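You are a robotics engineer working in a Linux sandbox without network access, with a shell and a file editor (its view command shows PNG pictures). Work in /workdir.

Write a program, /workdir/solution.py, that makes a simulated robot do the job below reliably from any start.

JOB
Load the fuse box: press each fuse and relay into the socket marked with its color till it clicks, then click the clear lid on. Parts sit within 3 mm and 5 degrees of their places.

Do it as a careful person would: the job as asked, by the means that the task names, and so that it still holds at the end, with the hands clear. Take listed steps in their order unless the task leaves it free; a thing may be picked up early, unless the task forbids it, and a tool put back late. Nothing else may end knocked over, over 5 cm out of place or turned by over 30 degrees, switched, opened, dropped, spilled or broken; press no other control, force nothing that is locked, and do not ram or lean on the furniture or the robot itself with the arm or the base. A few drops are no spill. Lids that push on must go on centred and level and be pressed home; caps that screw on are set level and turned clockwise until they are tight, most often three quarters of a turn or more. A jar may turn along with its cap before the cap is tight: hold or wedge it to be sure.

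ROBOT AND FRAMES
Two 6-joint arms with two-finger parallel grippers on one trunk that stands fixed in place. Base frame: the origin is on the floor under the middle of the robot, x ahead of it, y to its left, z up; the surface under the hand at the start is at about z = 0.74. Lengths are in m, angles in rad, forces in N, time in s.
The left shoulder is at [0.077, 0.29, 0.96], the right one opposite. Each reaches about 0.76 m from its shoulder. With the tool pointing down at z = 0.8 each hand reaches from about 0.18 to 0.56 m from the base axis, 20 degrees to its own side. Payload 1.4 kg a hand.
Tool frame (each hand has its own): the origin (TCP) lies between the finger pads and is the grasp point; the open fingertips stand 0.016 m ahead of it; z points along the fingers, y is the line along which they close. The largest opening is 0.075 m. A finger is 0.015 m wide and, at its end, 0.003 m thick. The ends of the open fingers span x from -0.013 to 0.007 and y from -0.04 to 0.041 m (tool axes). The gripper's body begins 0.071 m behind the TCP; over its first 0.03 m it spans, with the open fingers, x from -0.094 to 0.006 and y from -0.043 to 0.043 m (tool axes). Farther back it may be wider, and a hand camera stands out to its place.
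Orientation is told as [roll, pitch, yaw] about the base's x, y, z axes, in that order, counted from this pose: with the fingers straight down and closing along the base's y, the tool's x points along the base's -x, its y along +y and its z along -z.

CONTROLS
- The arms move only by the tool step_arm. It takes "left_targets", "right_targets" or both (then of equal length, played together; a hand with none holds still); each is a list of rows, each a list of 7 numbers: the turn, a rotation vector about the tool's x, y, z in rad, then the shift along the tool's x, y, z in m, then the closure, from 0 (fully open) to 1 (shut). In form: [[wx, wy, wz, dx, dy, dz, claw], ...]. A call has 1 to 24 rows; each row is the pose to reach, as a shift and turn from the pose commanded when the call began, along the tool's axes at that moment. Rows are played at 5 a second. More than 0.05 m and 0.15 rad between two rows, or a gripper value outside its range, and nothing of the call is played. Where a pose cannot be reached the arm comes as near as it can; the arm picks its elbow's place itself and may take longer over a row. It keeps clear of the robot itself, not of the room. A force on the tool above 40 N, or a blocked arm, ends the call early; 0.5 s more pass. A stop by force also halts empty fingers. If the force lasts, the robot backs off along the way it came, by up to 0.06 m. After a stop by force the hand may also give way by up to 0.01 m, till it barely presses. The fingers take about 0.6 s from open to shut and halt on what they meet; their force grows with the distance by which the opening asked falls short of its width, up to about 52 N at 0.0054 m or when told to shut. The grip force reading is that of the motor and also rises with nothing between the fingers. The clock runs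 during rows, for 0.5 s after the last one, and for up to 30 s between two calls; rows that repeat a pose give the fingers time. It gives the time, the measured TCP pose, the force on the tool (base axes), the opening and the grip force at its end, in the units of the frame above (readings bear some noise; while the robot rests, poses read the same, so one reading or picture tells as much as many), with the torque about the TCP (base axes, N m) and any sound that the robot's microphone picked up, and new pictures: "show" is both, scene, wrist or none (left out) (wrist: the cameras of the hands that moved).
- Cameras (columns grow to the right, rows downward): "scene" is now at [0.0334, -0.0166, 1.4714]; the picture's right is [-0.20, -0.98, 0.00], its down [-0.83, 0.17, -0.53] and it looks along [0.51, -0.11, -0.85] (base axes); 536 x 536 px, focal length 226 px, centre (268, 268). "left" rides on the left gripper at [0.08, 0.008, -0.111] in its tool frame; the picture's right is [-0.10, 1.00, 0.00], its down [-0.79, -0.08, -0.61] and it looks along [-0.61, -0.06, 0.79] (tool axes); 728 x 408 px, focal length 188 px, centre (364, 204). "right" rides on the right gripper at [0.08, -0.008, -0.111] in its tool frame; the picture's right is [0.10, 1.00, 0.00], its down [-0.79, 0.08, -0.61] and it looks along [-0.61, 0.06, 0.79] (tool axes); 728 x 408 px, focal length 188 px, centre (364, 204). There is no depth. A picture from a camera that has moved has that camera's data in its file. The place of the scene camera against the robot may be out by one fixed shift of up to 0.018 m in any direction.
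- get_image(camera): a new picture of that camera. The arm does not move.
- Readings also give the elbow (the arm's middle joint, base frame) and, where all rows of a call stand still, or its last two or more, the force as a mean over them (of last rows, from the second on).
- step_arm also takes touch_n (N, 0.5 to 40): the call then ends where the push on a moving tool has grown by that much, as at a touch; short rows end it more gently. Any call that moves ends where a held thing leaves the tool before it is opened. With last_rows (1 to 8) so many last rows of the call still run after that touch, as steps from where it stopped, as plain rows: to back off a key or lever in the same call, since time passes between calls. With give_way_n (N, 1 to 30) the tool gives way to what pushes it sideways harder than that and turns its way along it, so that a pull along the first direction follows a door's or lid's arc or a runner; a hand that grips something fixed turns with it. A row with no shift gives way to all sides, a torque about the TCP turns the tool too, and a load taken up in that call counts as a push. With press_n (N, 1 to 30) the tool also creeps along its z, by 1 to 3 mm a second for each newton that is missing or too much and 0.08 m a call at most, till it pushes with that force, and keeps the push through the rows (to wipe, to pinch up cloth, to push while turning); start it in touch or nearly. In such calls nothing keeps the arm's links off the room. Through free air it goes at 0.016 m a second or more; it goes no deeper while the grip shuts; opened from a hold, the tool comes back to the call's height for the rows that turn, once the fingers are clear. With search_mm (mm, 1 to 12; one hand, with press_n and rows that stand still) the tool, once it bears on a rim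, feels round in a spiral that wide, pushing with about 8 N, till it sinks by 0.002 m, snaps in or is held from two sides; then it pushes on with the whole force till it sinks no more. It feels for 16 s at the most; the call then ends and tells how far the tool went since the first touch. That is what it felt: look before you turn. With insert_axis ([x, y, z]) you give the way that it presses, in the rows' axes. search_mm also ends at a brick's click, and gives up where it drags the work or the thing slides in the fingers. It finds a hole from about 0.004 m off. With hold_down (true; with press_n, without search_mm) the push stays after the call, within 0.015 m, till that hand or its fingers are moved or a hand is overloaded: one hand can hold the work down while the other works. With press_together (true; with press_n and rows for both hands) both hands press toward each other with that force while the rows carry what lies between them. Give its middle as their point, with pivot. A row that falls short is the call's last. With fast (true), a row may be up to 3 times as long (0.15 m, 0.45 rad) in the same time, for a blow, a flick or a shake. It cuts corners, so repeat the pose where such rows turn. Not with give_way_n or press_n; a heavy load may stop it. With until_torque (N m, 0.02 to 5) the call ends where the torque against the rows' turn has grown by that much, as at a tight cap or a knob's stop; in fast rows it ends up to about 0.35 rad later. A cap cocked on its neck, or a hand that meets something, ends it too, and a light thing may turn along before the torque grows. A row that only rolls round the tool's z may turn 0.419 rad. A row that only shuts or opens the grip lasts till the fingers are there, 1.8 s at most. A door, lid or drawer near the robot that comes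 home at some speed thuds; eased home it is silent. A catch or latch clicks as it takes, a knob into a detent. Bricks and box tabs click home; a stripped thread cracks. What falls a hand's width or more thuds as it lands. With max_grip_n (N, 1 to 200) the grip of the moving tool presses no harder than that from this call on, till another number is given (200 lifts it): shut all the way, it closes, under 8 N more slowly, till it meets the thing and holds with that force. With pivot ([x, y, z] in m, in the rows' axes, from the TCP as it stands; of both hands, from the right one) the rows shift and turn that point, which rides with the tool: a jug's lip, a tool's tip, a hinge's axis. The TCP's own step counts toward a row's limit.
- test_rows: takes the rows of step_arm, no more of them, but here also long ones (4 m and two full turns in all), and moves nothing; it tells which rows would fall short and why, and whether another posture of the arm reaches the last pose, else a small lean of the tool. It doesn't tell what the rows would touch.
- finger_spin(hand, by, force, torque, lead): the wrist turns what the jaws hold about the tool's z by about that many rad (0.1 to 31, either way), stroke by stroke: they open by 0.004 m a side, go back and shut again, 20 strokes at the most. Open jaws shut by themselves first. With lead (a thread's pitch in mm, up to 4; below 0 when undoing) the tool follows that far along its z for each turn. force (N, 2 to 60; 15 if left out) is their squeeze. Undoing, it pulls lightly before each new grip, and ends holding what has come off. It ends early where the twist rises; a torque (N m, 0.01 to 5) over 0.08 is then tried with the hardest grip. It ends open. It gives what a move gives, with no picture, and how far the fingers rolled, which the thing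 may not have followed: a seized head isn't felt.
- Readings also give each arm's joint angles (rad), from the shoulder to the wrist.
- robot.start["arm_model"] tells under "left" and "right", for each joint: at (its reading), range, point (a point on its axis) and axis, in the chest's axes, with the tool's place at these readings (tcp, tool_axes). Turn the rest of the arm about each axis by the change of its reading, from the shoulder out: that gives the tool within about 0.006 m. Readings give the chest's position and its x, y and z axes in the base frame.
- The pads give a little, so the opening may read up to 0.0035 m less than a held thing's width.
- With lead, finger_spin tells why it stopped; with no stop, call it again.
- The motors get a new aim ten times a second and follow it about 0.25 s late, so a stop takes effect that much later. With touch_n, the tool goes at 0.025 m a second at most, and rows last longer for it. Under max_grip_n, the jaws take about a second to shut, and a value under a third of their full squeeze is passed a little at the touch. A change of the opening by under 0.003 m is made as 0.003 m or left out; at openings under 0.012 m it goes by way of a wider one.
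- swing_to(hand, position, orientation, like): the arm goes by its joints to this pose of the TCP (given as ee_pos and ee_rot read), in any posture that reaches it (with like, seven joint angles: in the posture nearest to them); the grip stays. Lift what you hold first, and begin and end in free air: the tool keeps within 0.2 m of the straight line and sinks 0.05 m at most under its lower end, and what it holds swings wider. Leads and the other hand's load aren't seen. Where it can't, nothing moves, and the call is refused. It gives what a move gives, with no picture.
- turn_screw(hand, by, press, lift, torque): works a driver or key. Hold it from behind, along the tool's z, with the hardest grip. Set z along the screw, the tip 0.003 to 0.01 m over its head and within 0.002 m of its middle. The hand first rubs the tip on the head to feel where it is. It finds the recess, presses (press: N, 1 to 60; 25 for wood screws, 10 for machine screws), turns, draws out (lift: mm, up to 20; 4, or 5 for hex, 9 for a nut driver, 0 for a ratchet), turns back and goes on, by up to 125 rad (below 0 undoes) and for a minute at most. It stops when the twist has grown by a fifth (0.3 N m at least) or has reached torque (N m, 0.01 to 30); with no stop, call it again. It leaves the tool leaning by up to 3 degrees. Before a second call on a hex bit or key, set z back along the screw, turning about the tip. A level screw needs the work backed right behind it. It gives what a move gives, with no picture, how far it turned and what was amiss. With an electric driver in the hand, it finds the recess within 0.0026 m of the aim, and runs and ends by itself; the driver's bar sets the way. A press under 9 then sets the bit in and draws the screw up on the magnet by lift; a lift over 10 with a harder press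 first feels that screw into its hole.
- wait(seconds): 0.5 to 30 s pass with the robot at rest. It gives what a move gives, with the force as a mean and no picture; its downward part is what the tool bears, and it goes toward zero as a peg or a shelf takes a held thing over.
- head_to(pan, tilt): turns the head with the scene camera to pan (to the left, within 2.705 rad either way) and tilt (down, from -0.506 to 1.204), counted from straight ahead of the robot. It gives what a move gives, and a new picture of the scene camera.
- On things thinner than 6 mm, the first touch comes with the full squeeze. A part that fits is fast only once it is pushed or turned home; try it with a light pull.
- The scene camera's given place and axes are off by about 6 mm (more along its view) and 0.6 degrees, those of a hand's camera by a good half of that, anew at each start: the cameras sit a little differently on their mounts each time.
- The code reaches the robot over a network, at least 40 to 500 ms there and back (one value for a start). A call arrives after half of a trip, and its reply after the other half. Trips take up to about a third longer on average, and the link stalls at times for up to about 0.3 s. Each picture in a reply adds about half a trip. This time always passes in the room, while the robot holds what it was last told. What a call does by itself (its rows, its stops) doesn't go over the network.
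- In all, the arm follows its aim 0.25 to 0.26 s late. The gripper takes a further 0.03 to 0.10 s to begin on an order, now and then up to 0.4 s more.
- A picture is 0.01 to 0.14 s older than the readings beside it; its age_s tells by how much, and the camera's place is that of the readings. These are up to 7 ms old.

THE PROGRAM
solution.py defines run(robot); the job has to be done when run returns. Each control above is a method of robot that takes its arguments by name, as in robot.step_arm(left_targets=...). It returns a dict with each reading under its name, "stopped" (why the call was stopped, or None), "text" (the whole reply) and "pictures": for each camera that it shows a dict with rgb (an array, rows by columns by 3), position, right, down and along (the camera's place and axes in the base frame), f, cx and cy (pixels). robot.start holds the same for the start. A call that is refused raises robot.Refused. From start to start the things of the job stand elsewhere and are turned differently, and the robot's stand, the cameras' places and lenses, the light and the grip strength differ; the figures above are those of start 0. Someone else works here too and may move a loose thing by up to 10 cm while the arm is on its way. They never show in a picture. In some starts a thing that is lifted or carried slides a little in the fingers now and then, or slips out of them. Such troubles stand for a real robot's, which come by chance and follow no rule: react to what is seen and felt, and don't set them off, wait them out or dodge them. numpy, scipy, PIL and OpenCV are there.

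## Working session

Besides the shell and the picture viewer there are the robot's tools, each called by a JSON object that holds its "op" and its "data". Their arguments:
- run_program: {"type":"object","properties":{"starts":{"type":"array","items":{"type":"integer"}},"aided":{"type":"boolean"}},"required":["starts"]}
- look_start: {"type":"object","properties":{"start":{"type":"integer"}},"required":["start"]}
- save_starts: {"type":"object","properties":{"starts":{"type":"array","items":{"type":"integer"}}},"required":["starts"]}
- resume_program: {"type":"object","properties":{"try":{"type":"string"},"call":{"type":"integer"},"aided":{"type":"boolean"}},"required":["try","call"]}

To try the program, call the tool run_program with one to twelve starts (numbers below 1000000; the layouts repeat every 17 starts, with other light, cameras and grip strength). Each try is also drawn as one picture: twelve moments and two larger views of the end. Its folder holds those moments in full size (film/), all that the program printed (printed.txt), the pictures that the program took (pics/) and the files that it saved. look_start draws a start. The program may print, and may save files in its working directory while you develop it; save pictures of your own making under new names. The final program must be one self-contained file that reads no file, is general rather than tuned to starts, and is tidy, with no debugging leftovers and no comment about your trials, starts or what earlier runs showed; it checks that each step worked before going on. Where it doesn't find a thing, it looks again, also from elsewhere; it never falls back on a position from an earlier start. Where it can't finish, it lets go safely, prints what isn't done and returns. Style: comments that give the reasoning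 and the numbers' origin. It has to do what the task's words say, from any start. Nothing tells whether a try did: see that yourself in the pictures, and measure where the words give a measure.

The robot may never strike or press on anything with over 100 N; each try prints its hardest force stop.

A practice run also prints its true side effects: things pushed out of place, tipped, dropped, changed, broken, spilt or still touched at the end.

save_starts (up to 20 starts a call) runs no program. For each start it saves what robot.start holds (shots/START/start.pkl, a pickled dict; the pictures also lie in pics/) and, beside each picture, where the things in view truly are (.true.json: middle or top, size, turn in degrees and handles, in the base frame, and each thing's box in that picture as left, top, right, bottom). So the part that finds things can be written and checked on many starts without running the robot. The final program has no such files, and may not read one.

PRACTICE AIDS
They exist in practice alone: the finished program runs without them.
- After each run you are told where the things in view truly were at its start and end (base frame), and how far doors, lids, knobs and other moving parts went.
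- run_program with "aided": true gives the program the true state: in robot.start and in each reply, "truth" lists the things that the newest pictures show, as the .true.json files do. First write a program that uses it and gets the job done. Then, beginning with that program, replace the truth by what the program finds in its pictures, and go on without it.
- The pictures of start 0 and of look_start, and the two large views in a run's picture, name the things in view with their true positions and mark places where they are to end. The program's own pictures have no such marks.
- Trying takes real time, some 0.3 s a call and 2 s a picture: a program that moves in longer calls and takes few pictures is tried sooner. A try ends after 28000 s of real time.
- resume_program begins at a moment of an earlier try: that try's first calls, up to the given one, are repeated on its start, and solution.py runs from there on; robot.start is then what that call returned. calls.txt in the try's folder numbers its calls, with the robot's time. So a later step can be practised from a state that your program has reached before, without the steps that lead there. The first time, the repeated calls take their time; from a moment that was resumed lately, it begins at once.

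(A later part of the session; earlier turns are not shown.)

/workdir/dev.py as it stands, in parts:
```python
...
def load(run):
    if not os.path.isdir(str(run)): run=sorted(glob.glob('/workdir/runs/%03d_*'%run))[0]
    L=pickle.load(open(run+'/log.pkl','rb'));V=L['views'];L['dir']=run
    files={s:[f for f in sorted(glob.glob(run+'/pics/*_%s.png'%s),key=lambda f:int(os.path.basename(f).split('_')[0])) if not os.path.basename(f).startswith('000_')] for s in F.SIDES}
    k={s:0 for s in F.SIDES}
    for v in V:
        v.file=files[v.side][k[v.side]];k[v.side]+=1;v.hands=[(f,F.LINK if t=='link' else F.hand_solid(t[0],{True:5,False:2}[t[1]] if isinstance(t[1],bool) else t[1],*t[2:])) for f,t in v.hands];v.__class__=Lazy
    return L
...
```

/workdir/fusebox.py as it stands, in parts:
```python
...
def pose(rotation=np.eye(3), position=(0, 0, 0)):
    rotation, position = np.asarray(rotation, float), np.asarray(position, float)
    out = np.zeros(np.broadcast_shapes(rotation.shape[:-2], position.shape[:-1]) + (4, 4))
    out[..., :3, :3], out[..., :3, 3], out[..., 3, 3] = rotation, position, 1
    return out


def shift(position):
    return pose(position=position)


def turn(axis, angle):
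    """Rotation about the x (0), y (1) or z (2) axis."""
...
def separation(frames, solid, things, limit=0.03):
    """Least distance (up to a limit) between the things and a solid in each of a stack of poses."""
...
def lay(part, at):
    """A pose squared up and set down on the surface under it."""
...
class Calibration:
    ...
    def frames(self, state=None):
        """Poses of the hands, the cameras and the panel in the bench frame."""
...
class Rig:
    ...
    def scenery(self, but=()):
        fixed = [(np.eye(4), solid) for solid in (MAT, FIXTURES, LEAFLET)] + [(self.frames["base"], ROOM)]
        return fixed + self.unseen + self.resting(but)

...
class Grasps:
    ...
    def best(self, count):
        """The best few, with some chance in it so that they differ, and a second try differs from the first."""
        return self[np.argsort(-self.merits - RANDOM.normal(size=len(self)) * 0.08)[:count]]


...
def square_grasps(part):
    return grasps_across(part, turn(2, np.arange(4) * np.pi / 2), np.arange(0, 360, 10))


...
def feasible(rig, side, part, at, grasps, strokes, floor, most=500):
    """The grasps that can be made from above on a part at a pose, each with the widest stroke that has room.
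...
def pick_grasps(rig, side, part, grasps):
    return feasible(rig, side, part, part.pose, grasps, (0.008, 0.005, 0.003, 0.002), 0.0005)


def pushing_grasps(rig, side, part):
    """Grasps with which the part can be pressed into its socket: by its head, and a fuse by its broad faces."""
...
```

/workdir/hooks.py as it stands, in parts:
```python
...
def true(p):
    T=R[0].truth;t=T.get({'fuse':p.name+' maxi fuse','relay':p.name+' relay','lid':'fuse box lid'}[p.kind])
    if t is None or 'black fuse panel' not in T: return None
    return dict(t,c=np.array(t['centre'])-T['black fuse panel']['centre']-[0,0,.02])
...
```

{"op": "run_program", "data": {"starts": [204,206,208,210,212,214,216,218], "aided": true}}

```text
start 204: the program ran to its end; ended at 1851 s after 889 calls; force stops 0; side effects: none; picture: runs/033_start204/film.png
truly, at the start (base frame, m): yellow maxi fuse middle [0.632, 0.178, 0.744], turned -154.0 degrees; green maxi fuse middle [0.441, 0.18, 0.744], turned 172.0 degrees; orange maxi fuse middle [0.651, -0.052, 0.759], turned 92.0 degrees; red maxi fuse middle [0.402, -0.043, 0.759], turned -167.0 degrees; blue maxi fuse middle [0.38, -0.193, 0.751], turned -164.0 degrees; brown maxi fuse middle [0.515, 0.058, 0.774], turned -90.0 degrees; white maxi fuse middle [0.372, 0.079, 0.757], turned 154.0 degrees; purple maxi fuse middle [0.501, 0.179, 0.744], turned 3.0 degrees; horn relay middle [0.597, 0.21, 0.754], turned 96.0 degrees; fan relay middle [0.617, -0.14, 0.769], turned -25.0 degrees; pump relay middle [0.656, 0.1, 0.769], turned 68.0 degrees; fuse box lid middle [0.516, -0.486, 0.786], turned 109.0 degrees; black fuse panel middle [0.505, -0.18, 0.775], turned -90.0 degrees; fuse box parts board middle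 [0.545, -0.18, 0.754], turned -90.0 degrees; mailer leaflet middle [0.617, 0.71, 0.913], turned -90.0 degrees
truly, at the end (base frame, m): yellow maxi fuse middle [0.487, -0.086, 0.8], turned 90.0 degrees; green maxi fuse middle [0.487, -0.113, 0.8], turned -90.0 degrees; orange maxi fuse middle [0.487, -0.14, 0.8], turned 90.0 degrees; red maxi fuse middle [0.487, -0.167, 0.8], turned -90.0 degrees; blue maxi fuse middle [0.488, -0.194, 0.8], turned -90.0 degrees; brown maxi fuse middle [0.487, -0.221, 0.8], turned -90.0 degrees; white maxi fuse middle [0.487, -0.248, 0.8], turned 90.0 degrees; purple maxi fuse middle [0.487, -0.275, 0.8], turned -90.0 degrees; horn relay middle [0.536, -0.11, 0.802], turned 90.0 degrees; fan relay middle [0.536, -0.18, 0.803], turned 90.0 degrees; pump relay middle [0.536, -0.25, 0.803], turned -90.0 degrees; fuse box lid middle [0.505, -0.18, 0.816], turned -90.0 degrees; black fuse panel middle [0.505, -0.18, 0.775], turned -90.0 degrees; fuse box parts board middle [0.545, -0.18, 0.754], turned -90.0 degrees
the purple fuse slipped out of the left hand
the pump relay is not where it was
the white fuse slipped out of the left hand
the brown fuse slipped out of the right hand
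no clear path for the left arm
no clear path for the left arm
the blue fuse slipped out of the right hand
no clear path for the right arm
the clear lid slipped out of the right hand
All fuses and relays are in, and the lid is on.

start 206: the program ran to its end; ended at 2841 s after 1355 calls; force stops 0; side effects: none; picture: runs/033_start206/film.png
truly, at the start (base frame, m): yellow maxi fuse middle [0.515, 0.195, 0.774], turned -90.0 degrees; green maxi fuse middle [0.341, 0.139, 0.744], turned -11.0 degrees; orange maxi fuse middle [0.658, -0.079, 0.759], turned -97.0 degrees; red maxi fuse middle [0.365, 0.129, 0.749], turned 179.0 degrees; blue maxi fuse middle [0.394, -0.059, 0.759], turned -168.0 degrees; brown maxi fuse middle [0.515, 0.158, 0.774], turned -90.0 degrees; white maxi fuse middle [0.38, 0.035, 0.752], turned 159.0 degrees; purple maxi fuse middle [0.521, 0.284, 0.744], turned 140.0 degrees; horn relay middle [0.69, 0.226, 0.769], turned -7.0 degrees; fan relay middle [0.602, 0.041, 0.769], turned 23.0 degrees; pump relay middle [0.676, 0.168, 0.769], turned -54.0 degrees; fuse box lid middle [0.519, -0.434, 0.785], turned -114.0 degrees; black fuse panel middle [0.505, -0.08, 0.775], turned -90.0 degrees; fuse box parts board middle [0.545, -0.08, 0.754], turned -90.0 degrees
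truly, at the end (base frame, m): yellow maxi fuse middle [0.487, 0.015, 0.8], turned -90.0 degrees; green maxi fuse middle [0.488, -0.012, 0.8], turned -90.0 degrees; orange maxi fuse middle [0.488, -0.039, 0.8], turned 90.0 degrees; red maxi fuse middle [0.488, -0.066, 0.8], turned -90.0 degrees; blue maxi fuse middle [0.488, -0.093, 0.8], turned -90.0 degrees; brown maxi fuse middle [0.487, -0.12, 0.8], turned 90.0 degrees; white maxi fuse middle [0.487, -0.147, 0.8], turned -90.0 degrees; purple maxi fuse middle [0.487, -0.174, 0.8], turned -90.0 degrees; fan relay middle [0.536, -0.08, 0.803], turned 90.0 degrees; pump relay middle [0.536, -0.15, 0.803], turned -90.0 degrees; fuse box lid middle [0.519, -0.434, 0.785], turned -114.0 degrees; black fuse panel middle [0.505, -0.08, 0.775], turned -90.0 degrees
the right fingers did not shut on the purple fuse
the purple fuse slipped out of the right hand
the white fuse slipped out of the right hand
the brown fuse is not where it was
the brown fuse slipped out of the right hand
the fan relay slipped out of the left hand
the fan relay is not where it was
the green fuse slipped out of the left hand
the horn relay slipped out of the right hand
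the horn relay is nowhere to be seen
the horn relay is nowhere to be seen
the horn relay is nowhere to be seen
the horn relay does not show clearly
the horn relay does not show clearly
the horn relay is nowhere to be seen
the horn relay is nowhere to be seen
the horn relay is nowhere to be seen
the horn relay is nowhere to be seen
the horn relay is nowhere to be seen
Not clicked in: horn relay, clear lid

start 208: the program ran to its end; ended at 2219 s after 993 calls; force stops 0; side effects: none; picture: runs/033_start208/film.png
truly, at the start (base frame, m): yellow maxi fuse middle [0.515, 0.095, 0.774], turned -90.0 degrees; green maxi fuse middle [0.405, -0.067, 0.759], turned -151.0 degrees; orange maxi fuse middle [0.627, -0.228, 0.759], turned 64.0 degrees; red maxi fuse middle [0.405, -0.131, 0.759], turned 145.0 degrees; blue maxi fuse middle [0.399, 0.008, 0.759], turned -168.0 degrees; brown maxi fuse middle [0.513, 0.177, 0.744], turned -15.0 degrees; white maxi fuse middle [0.361, 0.065, 0.744], turned -112.0 degrees; purple maxi fuse middle [0.515, 0.132, 0.774], turned -90.0 degrees; horn relay middle [0.753, 0.122, 0.758], turned -5.0 degrees; fan relay middle [0.67, 0.044, 0.769], turned 2.0 degrees; pump relay middle [0.65, 0.085, 0.769], turned -8.0 degrees; fuse box lid middle [0.524, -0.476, 0.786], turned 54.0 degrees; black fuse panel middle [0.505, -0.18, 0.775], turned -90.0 degrees; fuse box parts board middle [0.545, -0.18, 0.754], turned -90.0 degrees
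truly, at the end (base frame, m): yellow maxi fuse middle [0.487, -0.085, 0.8], turned -90.0 degrees; green maxi fuse middle [0.488, -0.112, 0.8], turned -90.0 degrees; orange maxi fuse middle [0.488, -0.139, 0.8], turned 90.0 degrees; red maxi fuse middle [0.488, -0.166, 0.8], turned 90.0 degrees; blue maxi fuse middle [0.488, -0.193, 0.8], turned 90.0 degrees; brown maxi fuse middle [0.487, -0.22, 0.8], turned -90.0 degrees; white maxi fuse middle [0.488, -0.247, 0.8], turned -90.0 degrees; purple maxi fuse middle [0.488, -0.274, 0.8], turned -90.0 degrees; horn relay middle [0.537, -0.11, 0.803], turned 90.0 degrees; fan relay middle [0.537, -0.18, 0.803], turned -90.0 degrees; pump relay middle [0.537, -0.25, 0.803], turned 90.0 degrees; fuse box lid middle [0.506, -0.18, 0.816], turned 90.0 degrees; black fuse panel middle [0.506, -0.18, 0.775], turned -90.0 degrees; fuse box parts board middle [0.545, -0.18, 0.754], turned -90.0 degrees
the purple fuse slipped out of the left hand
the pump relay cannot be handed over as it is held
the left fingers did not shut on the white fuse
the white fuse slipped out of the right hand
the left fingers did not shut on the white fuse
the brown fuse slipped out of the left hand
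the blue fuse slipped out of the left hand
the fan relay slipped out of the left hand
the red fuse slipped out of the left hand
the left fingers did not shut on the horn relay
the horn relay slipped out of the right hand
All fuses and relays are in, and the lid is on.

start 210: the program ran to its end; ended at 2018 s after 940 calls; force stops 0; side effects: none; picture: runs/033_start210/film.png
truly, at the start (base frame, m): yellow maxi fuse middle [0.515, 0.095, 0.774], turned -90.0 degrees; green maxi fuse middle [0.375, -0.035, 0.744], turned 93.0 degrees; orange maxi fuse middle [0.655, -0.223, 0.759], turned 40.0 degrees; red maxi fuse middle [0.478, 0.189, 0.744], turned 126.0 degrees; blue maxi fuse middle [0.378, -0.005, 0.745], turned 104.0 degrees; brown maxi fuse middle [0.651, 0.181, 0.744], turned 67.0 degrees; white maxi fuse middle [0.366, -0.147, 0.744], turned -9.0 degrees; purple maxi fuse middle [0.529, 0.179, 0.744], turned -31.0 degrees; horn relay middle [0.617, 0.218, 0.754], turned 75.0 degrees; fan relay middle [0.621, -0.144, 0.769], turned 179.0 degrees; pump relay middle [0.656, 0.094, 0.769], turned -149.0 degrees; fuse box lid middle [0.53, -0.5, 0.786], turned 158.0 degrees; black fuse panel middle [0.505, -0.18, 0.775], turned -90.0 degrees; fuse box parts board middle [0.545, -0.18, 0.754], turned -90.0 degrees
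truly, at the end (base frame, m): yellow maxi fuse middle [0.487, -0.086, 0.8], turned -90.0 degrees; green maxi fuse middle [0.486, -0.113, 0.8], turned 90.0 degrees; orange maxi fuse middle [0.487, -0.14, 0.8], turned 90.0 degrees; red maxi fuse middle [0.486, -0.167, 0.8], turned 90.0 degrees; blue maxi fuse middle [0.486, -0.194, 0.8], turned -90.0 degrees; brown maxi fuse middle [0.486, -0.221, 0.8], turned -90.0 degrees; white maxi fuse middle [0.487, -0.248, 0.8], turned 90.0 degrees; purple maxi fuse middle [0.487, -0.275, 0.8], turned -90.0 degrees; horn relay middle [0.535, -0.11, 0.803], turned 90.0 degrees; fan relay middle [0.536, -0.18, 0.803], turned -90.0 degrees; pump relay middle [0.535, -0.25, 0.803], turned 90.0 degrees; fuse box lid middle [0.505, -0.18, 0.816], turned 90.0 degrees; black fuse panel middle [0.505, -0.18, 0.775], turned -90.0 degrees; fuse box parts board middle [0.545, -0.18, 0.754], turned -90.0 degrees
the purple fuse slipped out of the right hand
the right fingers did not shut on the blue fuse
the blue fuse slipped out of the left hand
the fan relay slipped out of the right hand
the red fuse slipped out of the left hand
the green fuse slipped out of the right hand
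the green fuse is not where it was
the horn relay slipped out of the right hand
the clear lid slipped out of the right hand
All fuses and relays are in, and the lid is on.

start 212: the program ran to its end; ended at 1956 s after 876 calls; force stops 0; side effects: none; picture: runs/033_start212/film.png
truly, at the start (base frame, m): yellow maxi fuse middle [0.662, 0.109, 0.759], turned 104.0 degrees; green maxi fuse middle [0.368, -0.04, 0.744], turned 119.0 degrees; orange maxi fuse middle [0.65, -0.094, 0.759], turned -98.0 degrees; red maxi fuse middle [0.445, 0.132, 0.774], turned -90.0 degrees; blue maxi fuse middle [0.404, -0.04, 0.759], turned -163.0 degrees; brown maxi fuse middle [0.674, 0.069, 0.759], turned -116.0 degrees; white maxi fuse middle [0.417, 0.177, 0.744], turned -15.0 degrees; purple maxi fuse middle [0.488, 0.184, 0.744], turned 59.0 degrees; horn relay middle [0.545, 0.203, 0.754], turned 104.0 degrees; fan relay middle [0.655, -0.283, 0.769], turned 119.0 degrees; pump relay middle [0.58, 0.207, 0.758], turned -163.0 degrees; fuse box lid middle [0.485, -0.51, 0.78], turned 155.0 degrees; black fuse panel middle [0.505, -0.18, 0.775], turned -90.0 degrees; fuse box parts board middle [0.545, -0.18, 0.754], turned -90.0 degrees; mailer leaflet middle [0.617, 0.71, 0.913], turned -90.0 degrees
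truly, at the end (base frame, m): yellow maxi fuse middle [0.487, -0.085, 0.8], turned 90.0 degrees; green maxi fuse middle [0.487, -0.112, 0.8], turned -90.0 degrees; orange maxi fuse middle [0.487, -0.139, 0.8], turned -90.0 degrees; red maxi fuse middle [0.488, -0.166, 0.8], turned -90.0 degrees; blue maxi fuse middle [0.487, -0.193, 0.8], turned -90.0 degrees; brown maxi fuse middle [0.487, -0.22, 0.8], turned 90.0 degrees; white maxi fuse middle [0.488, -0.247, 0.8], turned -90.0 degrees; purple maxi fuse middle [0.487, -0.274, 0.8], turned -90.0 degrees; horn relay middle [0.537, -0.11, 0.803], turned 90.0 degrees; fan relay middle [0.537, -0.18, 0.803], turned 90.0 degrees; pump relay middle [0.536, -0.25, 0.803], turned -90.0 degrees; fuse box lid middle [0.505, -0.18, 0.816], turned 90.0 degrees; black fuse panel middle [0.505, -0.18, 0.775], turned -90.0 degrees; fuse box parts board middle [0.545, -0.18, 0.754], turned -90.0 degrees
the pump relay slipped out of the left hand
the white fuse slipped out of the left hand
the brown fuse slipped out of the right hand
the orange fuse slipped out of the left hand
the green fuse slipped out of the right hand
the yellow fuse slipped out of the left hand
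the clear lid slipped out of the right hand
All fuses and relays are in, and the lid is on.

start 214: the program ran to its end; ended at 2468 s after 1168 calls; force stops 0; side effects: none; picture: runs/033_start214/film.png
truly, at the start (base frame, m): yellow maxi fuse middle [0.545, 0.23, 0.744], turned -55.0 degrees; green maxi fuse middle [0.378, -0.008, 0.744], turned 81.0 degrees; orange maxi fuse middle [0.671, 0.053, 0.759], turned -178.0 degrees; red maxi fuse middle [0.366, 0.026, 0.744], turned 178.0 degrees; blue maxi fuse middle [0.367, 0.122, 0.744], turned -102.0 degrees; brown maxi fuse middle [0.648, 0.155, 0.759], turned -176.0 degrees; white maxi fuse middle [0.403, -0.048, 0.759], turned -168.0 degrees; purple maxi fuse middle [0.515, 0.182, 0.774], turned -90.0 degrees; horn relay middle [0.685, 0.158, 0.769], turned -14.0 degrees; fan relay middle [0.617, -0.062, 0.769], turned 70.0 degrees; pump relay middle [0.633, 0.249, 0.754], turned 86.0 degrees; fuse box lid middle [0.509, -0.439, 0.786], turned -90.0 degrees; black fuse panel middle [0.505, -0.13, 0.775], turned -90.0 degrees; fuse box parts board middle [0.545, -0.13, 0.754], turned -90.0 degrees
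truly, at the end (base frame, m): yellow maxi fuse middle [0.487, -0.036, 0.8], turned -90.0 degrees; green maxi fuse middle [0.487, -0.063, 0.8], turned 90.0 degrees; orange maxi fuse middle [0.487, -0.09, 0.8], turned 90.0 degrees; red maxi fuse middle [0.487, -0.117, 0.8], turned 90.0 degrees; blue maxi fuse middle [0.487, -0.144, 0.8], turned -90.0 degrees; brown maxi fuse middle [0.487, -0.171, 0.8], turned 90.0 degrees; white maxi fuse middle [0.488, -0.198, 0.8], turned 90.0 degrees; purple maxi fuse middle [0.487, -0.225, 0.8], turned -90.0 degrees; horn relay middle [0.536, -0.06, 0.803], turned 90.0 degrees; fan relay middle [0.536, -0.13, 0.803], turned 90.0 degrees; pump relay middle [0.536, -0.2, 0.803], turned 90.0 degrees; fuse box lid middle [0.505, -0.13, 0.816], turned 90.0 degrees; black fuse panel middle [0.505, -0.13, 0.775], turned -90.0 degrees; fuse box parts board middle [0.545, -0.13, 0.754], turned -90.0 degrees
the fan relay slipped out of the right hand
the fan relay is not where it was
the pump relay slipped out of the right hand
the white fuse slipped out of the left hand
the brown fuse slipped out of the right hand
the orange fuse is not where it was
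the orange fuse slipped out of the left hand
the orange fuse cannot be handed over as it is held
the horn relay slipped out of the left hand
the horn relay is not where it was
the yellow fuse slipped out of the left hand
the clear lid slipped out of the right hand
neither hand can get at the clear lid
neither hand can get at the clear lid
neither hand can get at the clear lid
neither hand can get at the clear lid
no clear path for the left arm
All fuses and relays are in, and the lid is on.

start 216: the program ran to its end; ended at 1824 s after 891 calls; force stops 0; side effects: none; picture: runs/033_start216/film.png
truly, at the start (base frame, m): yellow maxi fuse middle [0.515, 0.095, 0.774], turned -90.0 degrees; green maxi fuse middle [0.367, 0.049, 0.744], turned -38.0 degrees; orange maxi fuse middle [0.602, -0.199, 0.759], turned 86.0 degrees; red maxi fuse middle [0.369, -0.054, 0.744], turned 104.0 degrees; blue maxi fuse middle [0.375, -0.107, 0.744], turned -96.0 degrees; brown maxi fuse middle [0.526, 0.188, 0.744], turned 151.0 degrees; white maxi fuse middle [0.448, 0.178, 0.744], turned -85.0 degrees; purple maxi fuse middle [0.515, 0.132, 0.774], turned -90.0 degrees; horn relay middle [0.729, 0.136, 0.754], turned 26.0 degrees; fan relay middle [0.64, -0.226, 0.769], turned 169.0 degrees; pump relay middle [0.597, 0.132, 0.776], turned -90.0 degrees; fuse box lid middle [0.515, -0.526, 0.784], turned -19.0 degrees; black fuse panel middle [0.505, -0.18, 0.775], turned -90.0 degrees; fuse box parts board middle [0.545, -0.18, 0.754], turned -90.0 degrees; mailer leaflet middle [0.617, 0.71, 0.913], turned -90.0 degrees
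truly, at the end (base frame, m): yellow maxi fuse middle [0.487, -0.086, 0.8], turned -90.0 degrees; green maxi fuse middle [0.488, -0.113, 0.8], turned -90.0 degrees; orange maxi fuse middle [0.488, -0.14, 0.8], turned 90.0 degrees; red maxi fuse middle [0.488, -0.167, 0.8], turned -90.0 degrees; blue maxi fuse middle [0.487, -0.194, 0.8], turned -90.0 degrees; brown maxi fuse middle [0.488, -0.221, 0.8], turned 90.0 degrees; white maxi fuse middle [0.488, -0.248, 0.8], turned 90.0 degrees; purple maxi fuse middle [0.487, -0.275, 0.8], turned -90.0 degrees; horn relay middle [0.537, -0.11, 0.803], turned 90.0 degrees; fan relay middle [0.537, -0.18, 0.803], turned -90.0 degrees; pump relay middle [0.536, -0.25, 0.803], turned -90.0 degrees; fuse box lid middle [0.505, -0.18, 0.816], turned -90.0 degrees; black fuse panel middle [0.505, -0.18, 0.775], turned -90.0 degrees; fuse box parts board middle [0.545, -0.18, 0.754], turned -90.0 degrees
the left fingers came down on something beside the white fuse
the white fuse slipped out of the left hand
the blue fuse slipped out of the left hand
no clear path for the left arm
the fan relay slipped out of the left hand
the left arm was stopped on its way
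the fan relay slipped out of the left hand
the green fuse slipped out of the left hand
the clear lid slipped out of the right hand
All fuses and relays are in, and the lid is on.

start 218: the program ran to its end; ended at 2329 s after 998 calls; force stops 0; side effects: none; picture: runs/033_start218/film.png
truly, at the start (base frame, m): yellow maxi fuse middle [0.554, 0.276, 0.751], turned 117.0 degrees; green maxi fuse middle [0.397, 0.172, 0.759], turned 176.0 degrees; orange maxi fuse middle [0.673, -0.077, 0.759], turned 114.0 degrees; red maxi fuse middle [0.403, 0.259, 0.759], turned 124.0 degrees; blue maxi fuse middle [0.469, 0.269, 0.752], turned 87.0 degrees; brown maxi fuse middle [0.649, 0.272, 0.752], turned 68.0 degrees; white maxi fuse middle [0.379, -0.012, 0.744], turned -154.0 degrees; purple maxi fuse middle [0.515, 0.232, 0.774], turned -90.0 degrees; horn relay middle [0.597, 0.176, 0.776], turned -90.0 degrees; fan relay middle [0.613, 0.073, 0.769], turned 147.0 degrees; pump relay middle [0.67, 0.199, 0.769], turned -114.0 degrees; fuse box lid middle [0.512, -0.368, 0.786], turned 84.0 degrees; black fuse panel middle [0.505, -0.08, 0.775], turned -90.0 degrees; fuse box parts board middle [0.545, -0.08, 0.754], turned -90.0 degrees
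truly, at the end (base frame, m): yellow maxi fuse middle [0.487, 0.015, 0.8], turned -90.0 degrees; green maxi fuse middle [0.487, -0.012, 0.8], turned 90.0 degrees; orange maxi fuse middle [0.487, -0.039, 0.8], turned -90.0 degrees; red maxi fuse middle [0.487, -0.066, 0.8], turned 90.0 degrees; blue maxi fuse middle [0.488, -0.093, 0.8], turned -90.0 degrees; brown maxi fuse middle [0.488, -0.12, 0.8], turned 90.0 degrees; white maxi fuse middle [0.487, -0.147, 0.8], turned -90.0 degrees; purple maxi fuse middle [0.487, -0.174, 0.8], turned 90.0 degrees; horn relay middle [0.536, -0.01, 0.803], turned -90.0 degrees; fan relay middle [0.537, -0.08, 0.803], turned -90.0 degrees; pump relay middle [0.536, -0.15, 0.803], turned -90.0 degrees; fuse box lid middle [0.505, -0.08, 0.816], turned 90.0 degrees; black fuse panel middle [0.505, -0.08, 0.775], turned -90.0 degrees
the purple fuse slipped out of the right hand
the brown fuse slipped out of the right hand
the blue fuse slipped out of the right hand
the fan relay slipped out of the left hand
the red fuse slipped out of the left hand
the yellow fuse slipped out of the left hand
the clear lid slipped out of the right hand
All fuses and relays are in, and the lid is on.
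```

```bash
cd /workdir; grep -A22 "INJECT drop horn" runs/033_start206/log.txt | cut -c1-150; echo; grep -A14 "INJECT drop clear" runs/033_start214/log.txt | cut -c1-150; echo; grep -B6 -A3 "stopped on its way" runs/033_start216/log.txt | cut -c1-190; cat > t/x.py <<'EOF'
from dev import *
L=load('/workdir/runs/033_start206');V=L['views']
last=None
for v in V:
    t=v.true['horn']
    if t and (last is None or np.abs(t['c']-last).max()>.002): last=t['c'];print(v.index,v.n,t['n'],t['centre'],t['tilt'])
print(L['truth']['horn relay'])
EOF
./py t/x.py | tail -4
```

```text
[911 1944]    INJECT drop horn relay at[-47.  84.  66.] e[ 2.6 -0.6 -0.7] tilt 9.9/9
[913 1946] ! None ['heard: thud']
[913 1946] >> the horn relay slipped out of the right hand
[921 1965]  search horn relay q0.18
[959 2044] >> the horn relay is nowhere to be seen
[960 2053]  search horn relay q0.18
[988 2103] >> the horn relay is nowhere to be seen
[994 2121] INSPECT yellow fuse v248-249 q1.25 at[ 10. 275. -22.] e[ 1.   0.  -0.6] tilt 0.0/0
[994 2121]  pick left w9 s8 m4.6 y[0. 1. 0.] z[ 0.5  0.  -0.9] p[-3.  0. 11.] ()
[1001 2133]  picked w7.9 at[  9. 276.  11.] e[ 0.3  1.5 31.6] tilt 0.2/0 old
[1006 2140]   measure#68 d [ 1.  -0.9 -0.9] [-0.3 -0.5 -0.4] at[-16.  93.  30.] e[ 0.9 -0.3  0.1] tilt 1.6/0 0.90 0.73
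[1009 2144]   measure#69 d [-0.   0.6  0.1] [-0.  -0.   0.1] at[-18.  94.  20.] e[ 1.2 -0.8  0.1] tilt 0.6/1 old 0.89 0.81
[1013 2151]    push 3 at[-18.  94.  13.] e[ 1.   0.4 -1.4] tilt 0.2/1 [-1.9  1.7  5. ]
[1016 2155] ! None ['heard: snap']
[1016 2155]    push 16 at[-20.  95.   2.] e[-0.6  0.9 -3.4] tilt 0.4/1 [ 2.  -1.4 15.6]
[1019 2156]   measure#70 d [0.3 0.3 0.1] [-0.  -0.  -0.3] at[-18.  94.   5.] e[ 1.3 -0.4 -0.1] tilt 0.4/1 0.89 0.80
[1021 2161]  SEATED yellow fuse at[-17.  94.   4.] e[ 1.  -0.6 -0.5] tilt 0.0/0
[1021 2161]  search horn relay q0.18
[1049 2218] >> the horn relay is nowhere to be seen
[1050 2227]  search horn relay q0.18
[1077 2277]  found at[-368.  -73.  -41.] e[145.9  21.4 690. ] tilt 90.0/180
[1083 2292]  search horn relay q0.04
[1093 2307]  found at[-378. -243.  -33.] e[ 135.8 -149.   697.5] tilt 41.9/180

[1049 2151]    INJECT drop clear lid at[  43. -121.  104.] e[ 0.3 -1.5 -0.9] tilt 7.6/7 yaw 30.9/31 q0.96
[1051 2153] >> the clear lid slipped out of the right hand
[1062 2192]  search clear lid q0.41
[1076 2233]  found at[  81. -147.    9.] e[ 1.  -0.6  0.2] tilt 20.1/20 yaw 52.0/52 q0.41
[1080 2242] INSPECT clear lid v262-272 q0.97 at[  81. -147.    9.] e[ 1.2 -0.7 -0.1] tilt 20.2/20 yaw 52.0/52 q0.97
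[1080 2242] >> neither hand can get at the clear lid
[1086 2258] INSPECT clear lid v273-274 q0.95 at[  81. -147.   10.] e[ 0.7 -0.9  0.7] tilt 19.9/20 yaw 52.0/52 q0.95
[1086 2258] >> neither hand can get at the clear lid
[1096 2297] INSPECT clear lid v275-278 q0.95 at[  81. -147.    9.] e[ 1.1 -0.8  0.4] tilt 20.1/20 yaw 52.0/52 q0.95
[1096 2297] >> neither hand can get at the clear lid
[1102 2313] INSPECT clear lid v279-280 q0.92 at[  81. -147.    9.] e[ 0.9 -0.8  0.1] tilt 20.1/20 yaw 52.0/52 q0.92
[1102 2313] >> neither hand can get at the clear lid
[1103 2320]  search clear lid q0.92
[1129 2364]  found at[  49. -188.    5.] e[ 0.4 -0.1 -0.3] tilt 15.2/15 yaw 177.8/178 q0.92
[1133 2396] INSPECT clear lid v281-293 q0.94 at[  50. -188.    4.] e[ 0.8 -0.3 -0.7] tilt 14.4/15 yaw 177.8/178 q0.94

[493 1018]  found at[-333.  140.  -41.] e[0.3 1.1 0. ] tilt 90.0/90
[501 1036] INSPECT fan relay v111-120 q0.66 at[-333.  139.  -41.] e[-0.2  0.   0. ] tilt 90.0/90
[501 1036]  pick left w28 s8 m2.7 y[-0. -1.  0.] z[-0.8  0.  -0.6] p[ 8. -0. 16.] (20,)
[508 1050]  picked w27.4 at[-332.  138.   -8.] e[0.7 0.9 0.9] tilt 89.9/90
[509 1053] new keys {'stopped in row 8 (left hand)': 'the held thing left the tool; the commanded pose is now the measured one'}
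[509 1053] ! stopped in row 8 (left hand): the held thing left the tool; the commanded pose is now the measured one []
[509 1053] >> the left arm was stopped on its way
[511 1055] >> the fan relay slipped out of the left hand
[519 1076] INSPECT fan relay v122-124 q0.77 at[-205.  194.  -41.] e[0.5 0.3 0. ] tilt 90.0/90
[519 1076]  pick left w28 s8 m3.1 y[-0. -1.  0.] z[ 1.  -0.  -0.2] p[ -6.   0. -11.] ()
212 888 888 [0.29, -0.043, 0.754] 90
215 903 903 [0.323, 0.047, 0.867] 38
217 917 916 [-0.009, -0.174, 0.064] 180
{'name': 'horn relay', 'centre': [-0.009, -0.174, 0.064], 'size': [0.028, 0.028, 0.037], 'yaw': -167.0, 'tilt': 180, 'foot_top_z': [0.046, 0.083], 'n': 1354}
```

```bash
cd /workdir; cat > t/x.py <<'EOF'
from dev import *
ck=sorted(glob.glob('runs/033_start214/ck*.pkl'),key=lambda f:int(f.split('ck')[-1][:-4]));f=[f for f in ck if int(f.split('ck')[-1][:-4])>=1080][0];print(f)
rig=pickle.load(open(f,'rb'));lid=rig.loose[-1];print(lid.pose*[1,1,1,1e3])
g=F.square_grasps(lid);print(len(g),np.unique(g.widths.round(3)))
for s in F.SIDES:
    pu=F.pushing_grasps(rig,s,lid);print(s,len(pu),np.unique(pu.widths.round(3),return_counts=True),len(F.pick_grasps(rig,s,lid,pu)))
    a=F.pick_grasps(rig,s,lid,g);print(len(a))
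    for k in range(0,len(a),40): print('  ',a.widths[k].round(3),a.merits[k].round(1),a.poses[k][:3,:3].T.ravel())
    a=F.pick_grasps(rig,s,lid,g[g.poses[:,2,2]<-np.cos(36*F.DEG)]);print('36',len(a))
    for so in rig.frames['panel']@lid.socket@F.HALF_TURN: print('  both',len(F.feasible(rig,s,lid,so,a,[F.RELEASE],.004,150)) if len(a) else 0)
EOF
./py t/x.py; grep -h -B2 "no clear path" runs/033*/log.txt | cut -c1-140
```

```text
runs/033_start214/ck1081.pkl
[[  -0.7   -0.6    0.3   87.1]
 [   0.6   -0.8   -0.2 -151.5]
 [   0.3   -0.     0.9   29.6]
 [   0.     0.     0.  1000. ]]
20760 [0.  0.1]
left 0 (array([], dtype=float64), array([], dtype=int64)) 0
0
36 0
  both 0
  both 0
right 300 (array([0. , 0.1]), array([290,  10])) 0
500
   0.06 3.2 [ 0.8 -0.  -0.6 -0.  -1.   0.  -0.6  0.  -0.8]
   0.014 2.9 [ 0.   0.6 -0.8  1.  -0.   0.  -0.  -0.8 -0.6]
   0.06 3.0 [ 0.5 -0.  -0.9 -0.  -1.   0.  -0.9  0.  -0.5]
   0.06 3.0 [ 0.3 -0.  -0.9 -0.  -1.   0.  -0.9  0.  -0.3]
   0.06 3.0 [ 0.5 -0.  -0.9 -0.  -1.   0.  -0.9  0.  -0.5]
   0.06 2.7 [ 0.3 -0.  -0.9 -0.  -1.   0.  -0.9  0.  -0.3]
   0.06 2.6 [ 0.3 -0.  -0.9 -0.  -1.   0.  -0.9  0.  -0.3]
   0.014 2.7 [ 0.   0.8 -0.6  1.  -0.   0.  -0.  -0.6 -0.8]
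   0.014 2.6 [ 0.   0.3 -0.9  1.  -0.   0.  -0.  -0.9 -0.3]
   0.014 2.5 [ 0.   0.8 -0.6  1.  -0.   0.  -0.  -0.6 -0.8]
   0.014 2.3 [ 0.   0.3 -0.9  1.  -0.   0.  -0.  -0.9 -0.3]
   0.06 2.3 [ 0.6 -0.  -0.8 -0.  -1.   0.  -0.8  0.  -0.6]
   0.014 2.4 [ 0.   0.8 -0.6  1.  -0.   0.  -0.  -0.6 -0.8]
36 0
  both 0
  both 0
[408 859]   measure#27 d [-0.   0.7 -0.3] [-0.1 -0.1  0.3] at[-17. -40.   5.] e[ 1.5 -0.4 -0.3] tilt 0.6/2 0.78 0.93
[410 866]  SEATED brown fuse at[-17. -41.   4.] e[ 1.8  0.3 -0.5] tilt 0.0/0
[410 866] >> no clear path for the left arm
[410 866] >> no clear path for the left arm
--
[708 1489]  pick left w28 s8 m3.0 y[0. 1. 0.] z[-0.9  0.  -0.3] p[10.  0. -9.] ()
[716 1503]  picked w27.0 at[ 94. 392.  -7.] e[ 1.8 -0.8  0.2] tilt 89.8/90
[719 1510] >> no clear path for the right arm
--
[1164 2447]   measure#77 d [0.5 1.2 0.1] [ 0.1 -0.1 -0.3] at[ 1.  0. 20.] e[ 1.2  0.  -0.5] tilt 0.3/0 yaw 89.9/90 q0.94 0.69 0.66
[1166 2451]  SEATED clear lid at[ 0. -0. 21.] e[ 0.4 -0.2  0. ] tilt 0.0/0 yaw 90.1/90 q0.94
[1166 2451] >> no clear path for the left arm
--
[407 839]    take w7.8
[409 842]  passed w7.8 [-4. -0. 19.] [ 0.2  0.  -1. ] at[-145.  260.   40.] e[-0.  -0.2 -0.1] tilt 53.9/54
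[411 850] >> no clear path for the left arm
```

```bash
cd /workdir; cat > t/lidf.py <<'EOF'
from dev import *
rng=np.random.default_rng(0)
for run in ('033_start212','033_start218'):
    ck=sorted(glob.glob('runs/%s/ck*.pkl'%run),key=lambda f:int(f.split('ck')[-1][:-4]))
    rig=pickle.load(open(ck[-1],'rb'));lid=rig.loose[-1];lid.seated=False
    pu=F.pushing_grasps(rig,'right',lid);g=F.square_grasps(lid);out=[]
    while len(out)<40:
        a=rng.uniform(0,6.3);c=np.array([.015,-.32,0])+rng.uniform(.04,.12)*np.array([np.cos(a),np.sin(a),0])
        lid.pose=F.lay(lid,F.shift(c)@F.turn(2,rng.uniform(-3.14,3.14)))
        lid.pose[2,3]=.013
        if F.separation((F.shift(F.UP*.002)@lid.pose)[None],lid.solid,rig.scenery([lid]))[0]<0: continue
        d=F.pick_grasps(rig,'right',lid,pu).best(1);out.append(d.merits[0]+3 if len(d) else 0)
        if out[-1]<4.5: print((c*1e3).round(),round(np.degrees(np.arctan2(lid.pose[1,0],lid.pose[0,0]))%180),out[-1],len(F.pick_grasps(rig,'right',lid,g)))
    print(run,np.sort(out))
EOF
time ./py t/lidf.py
```

```text
[ 119. -309.    0.] 149 0 180
[ 112. -360.    0.] 1 0 151
[ 121. -370.    0.] 5 0 250
[  94. -408.    0.] 165 0 148
[ 111. -303.    0.] 6 0 329
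[ 113. -277.    0.] 24 0 335
033_start212 [0.  0.  0.  0.  0.  0.  7.  7.  7.  7.  7.3 7.3 7.4 7.4 7.4 7.5 7.5 7.5 7.5 7.5 7.5 7.5 7.5 7.5 7.5 7.5 7.6 7.6 7.6 7.6 7.7 7.7 7.7 7.7 7.7 7.7 7.7 7.7 7.7 7.7]
033_start218 [7.2 7.3 7.3 7.4 7.4 7.4 7.4 7.4 7.5 7.5 7.5 7.5 7.5 7.5 7.5 7.5 7.5 7.5 7.5 7.5 7.5 7.5 7.5 7.5 7.6 7.6 7.6 7.6 7.6 7.6 7.6 7.6 7.6 7.6 7.6 7.6 7.6 7.6 7.6 7.6]
real	0m4.343s
user	0m4.114s
sys	0m0.178s
```

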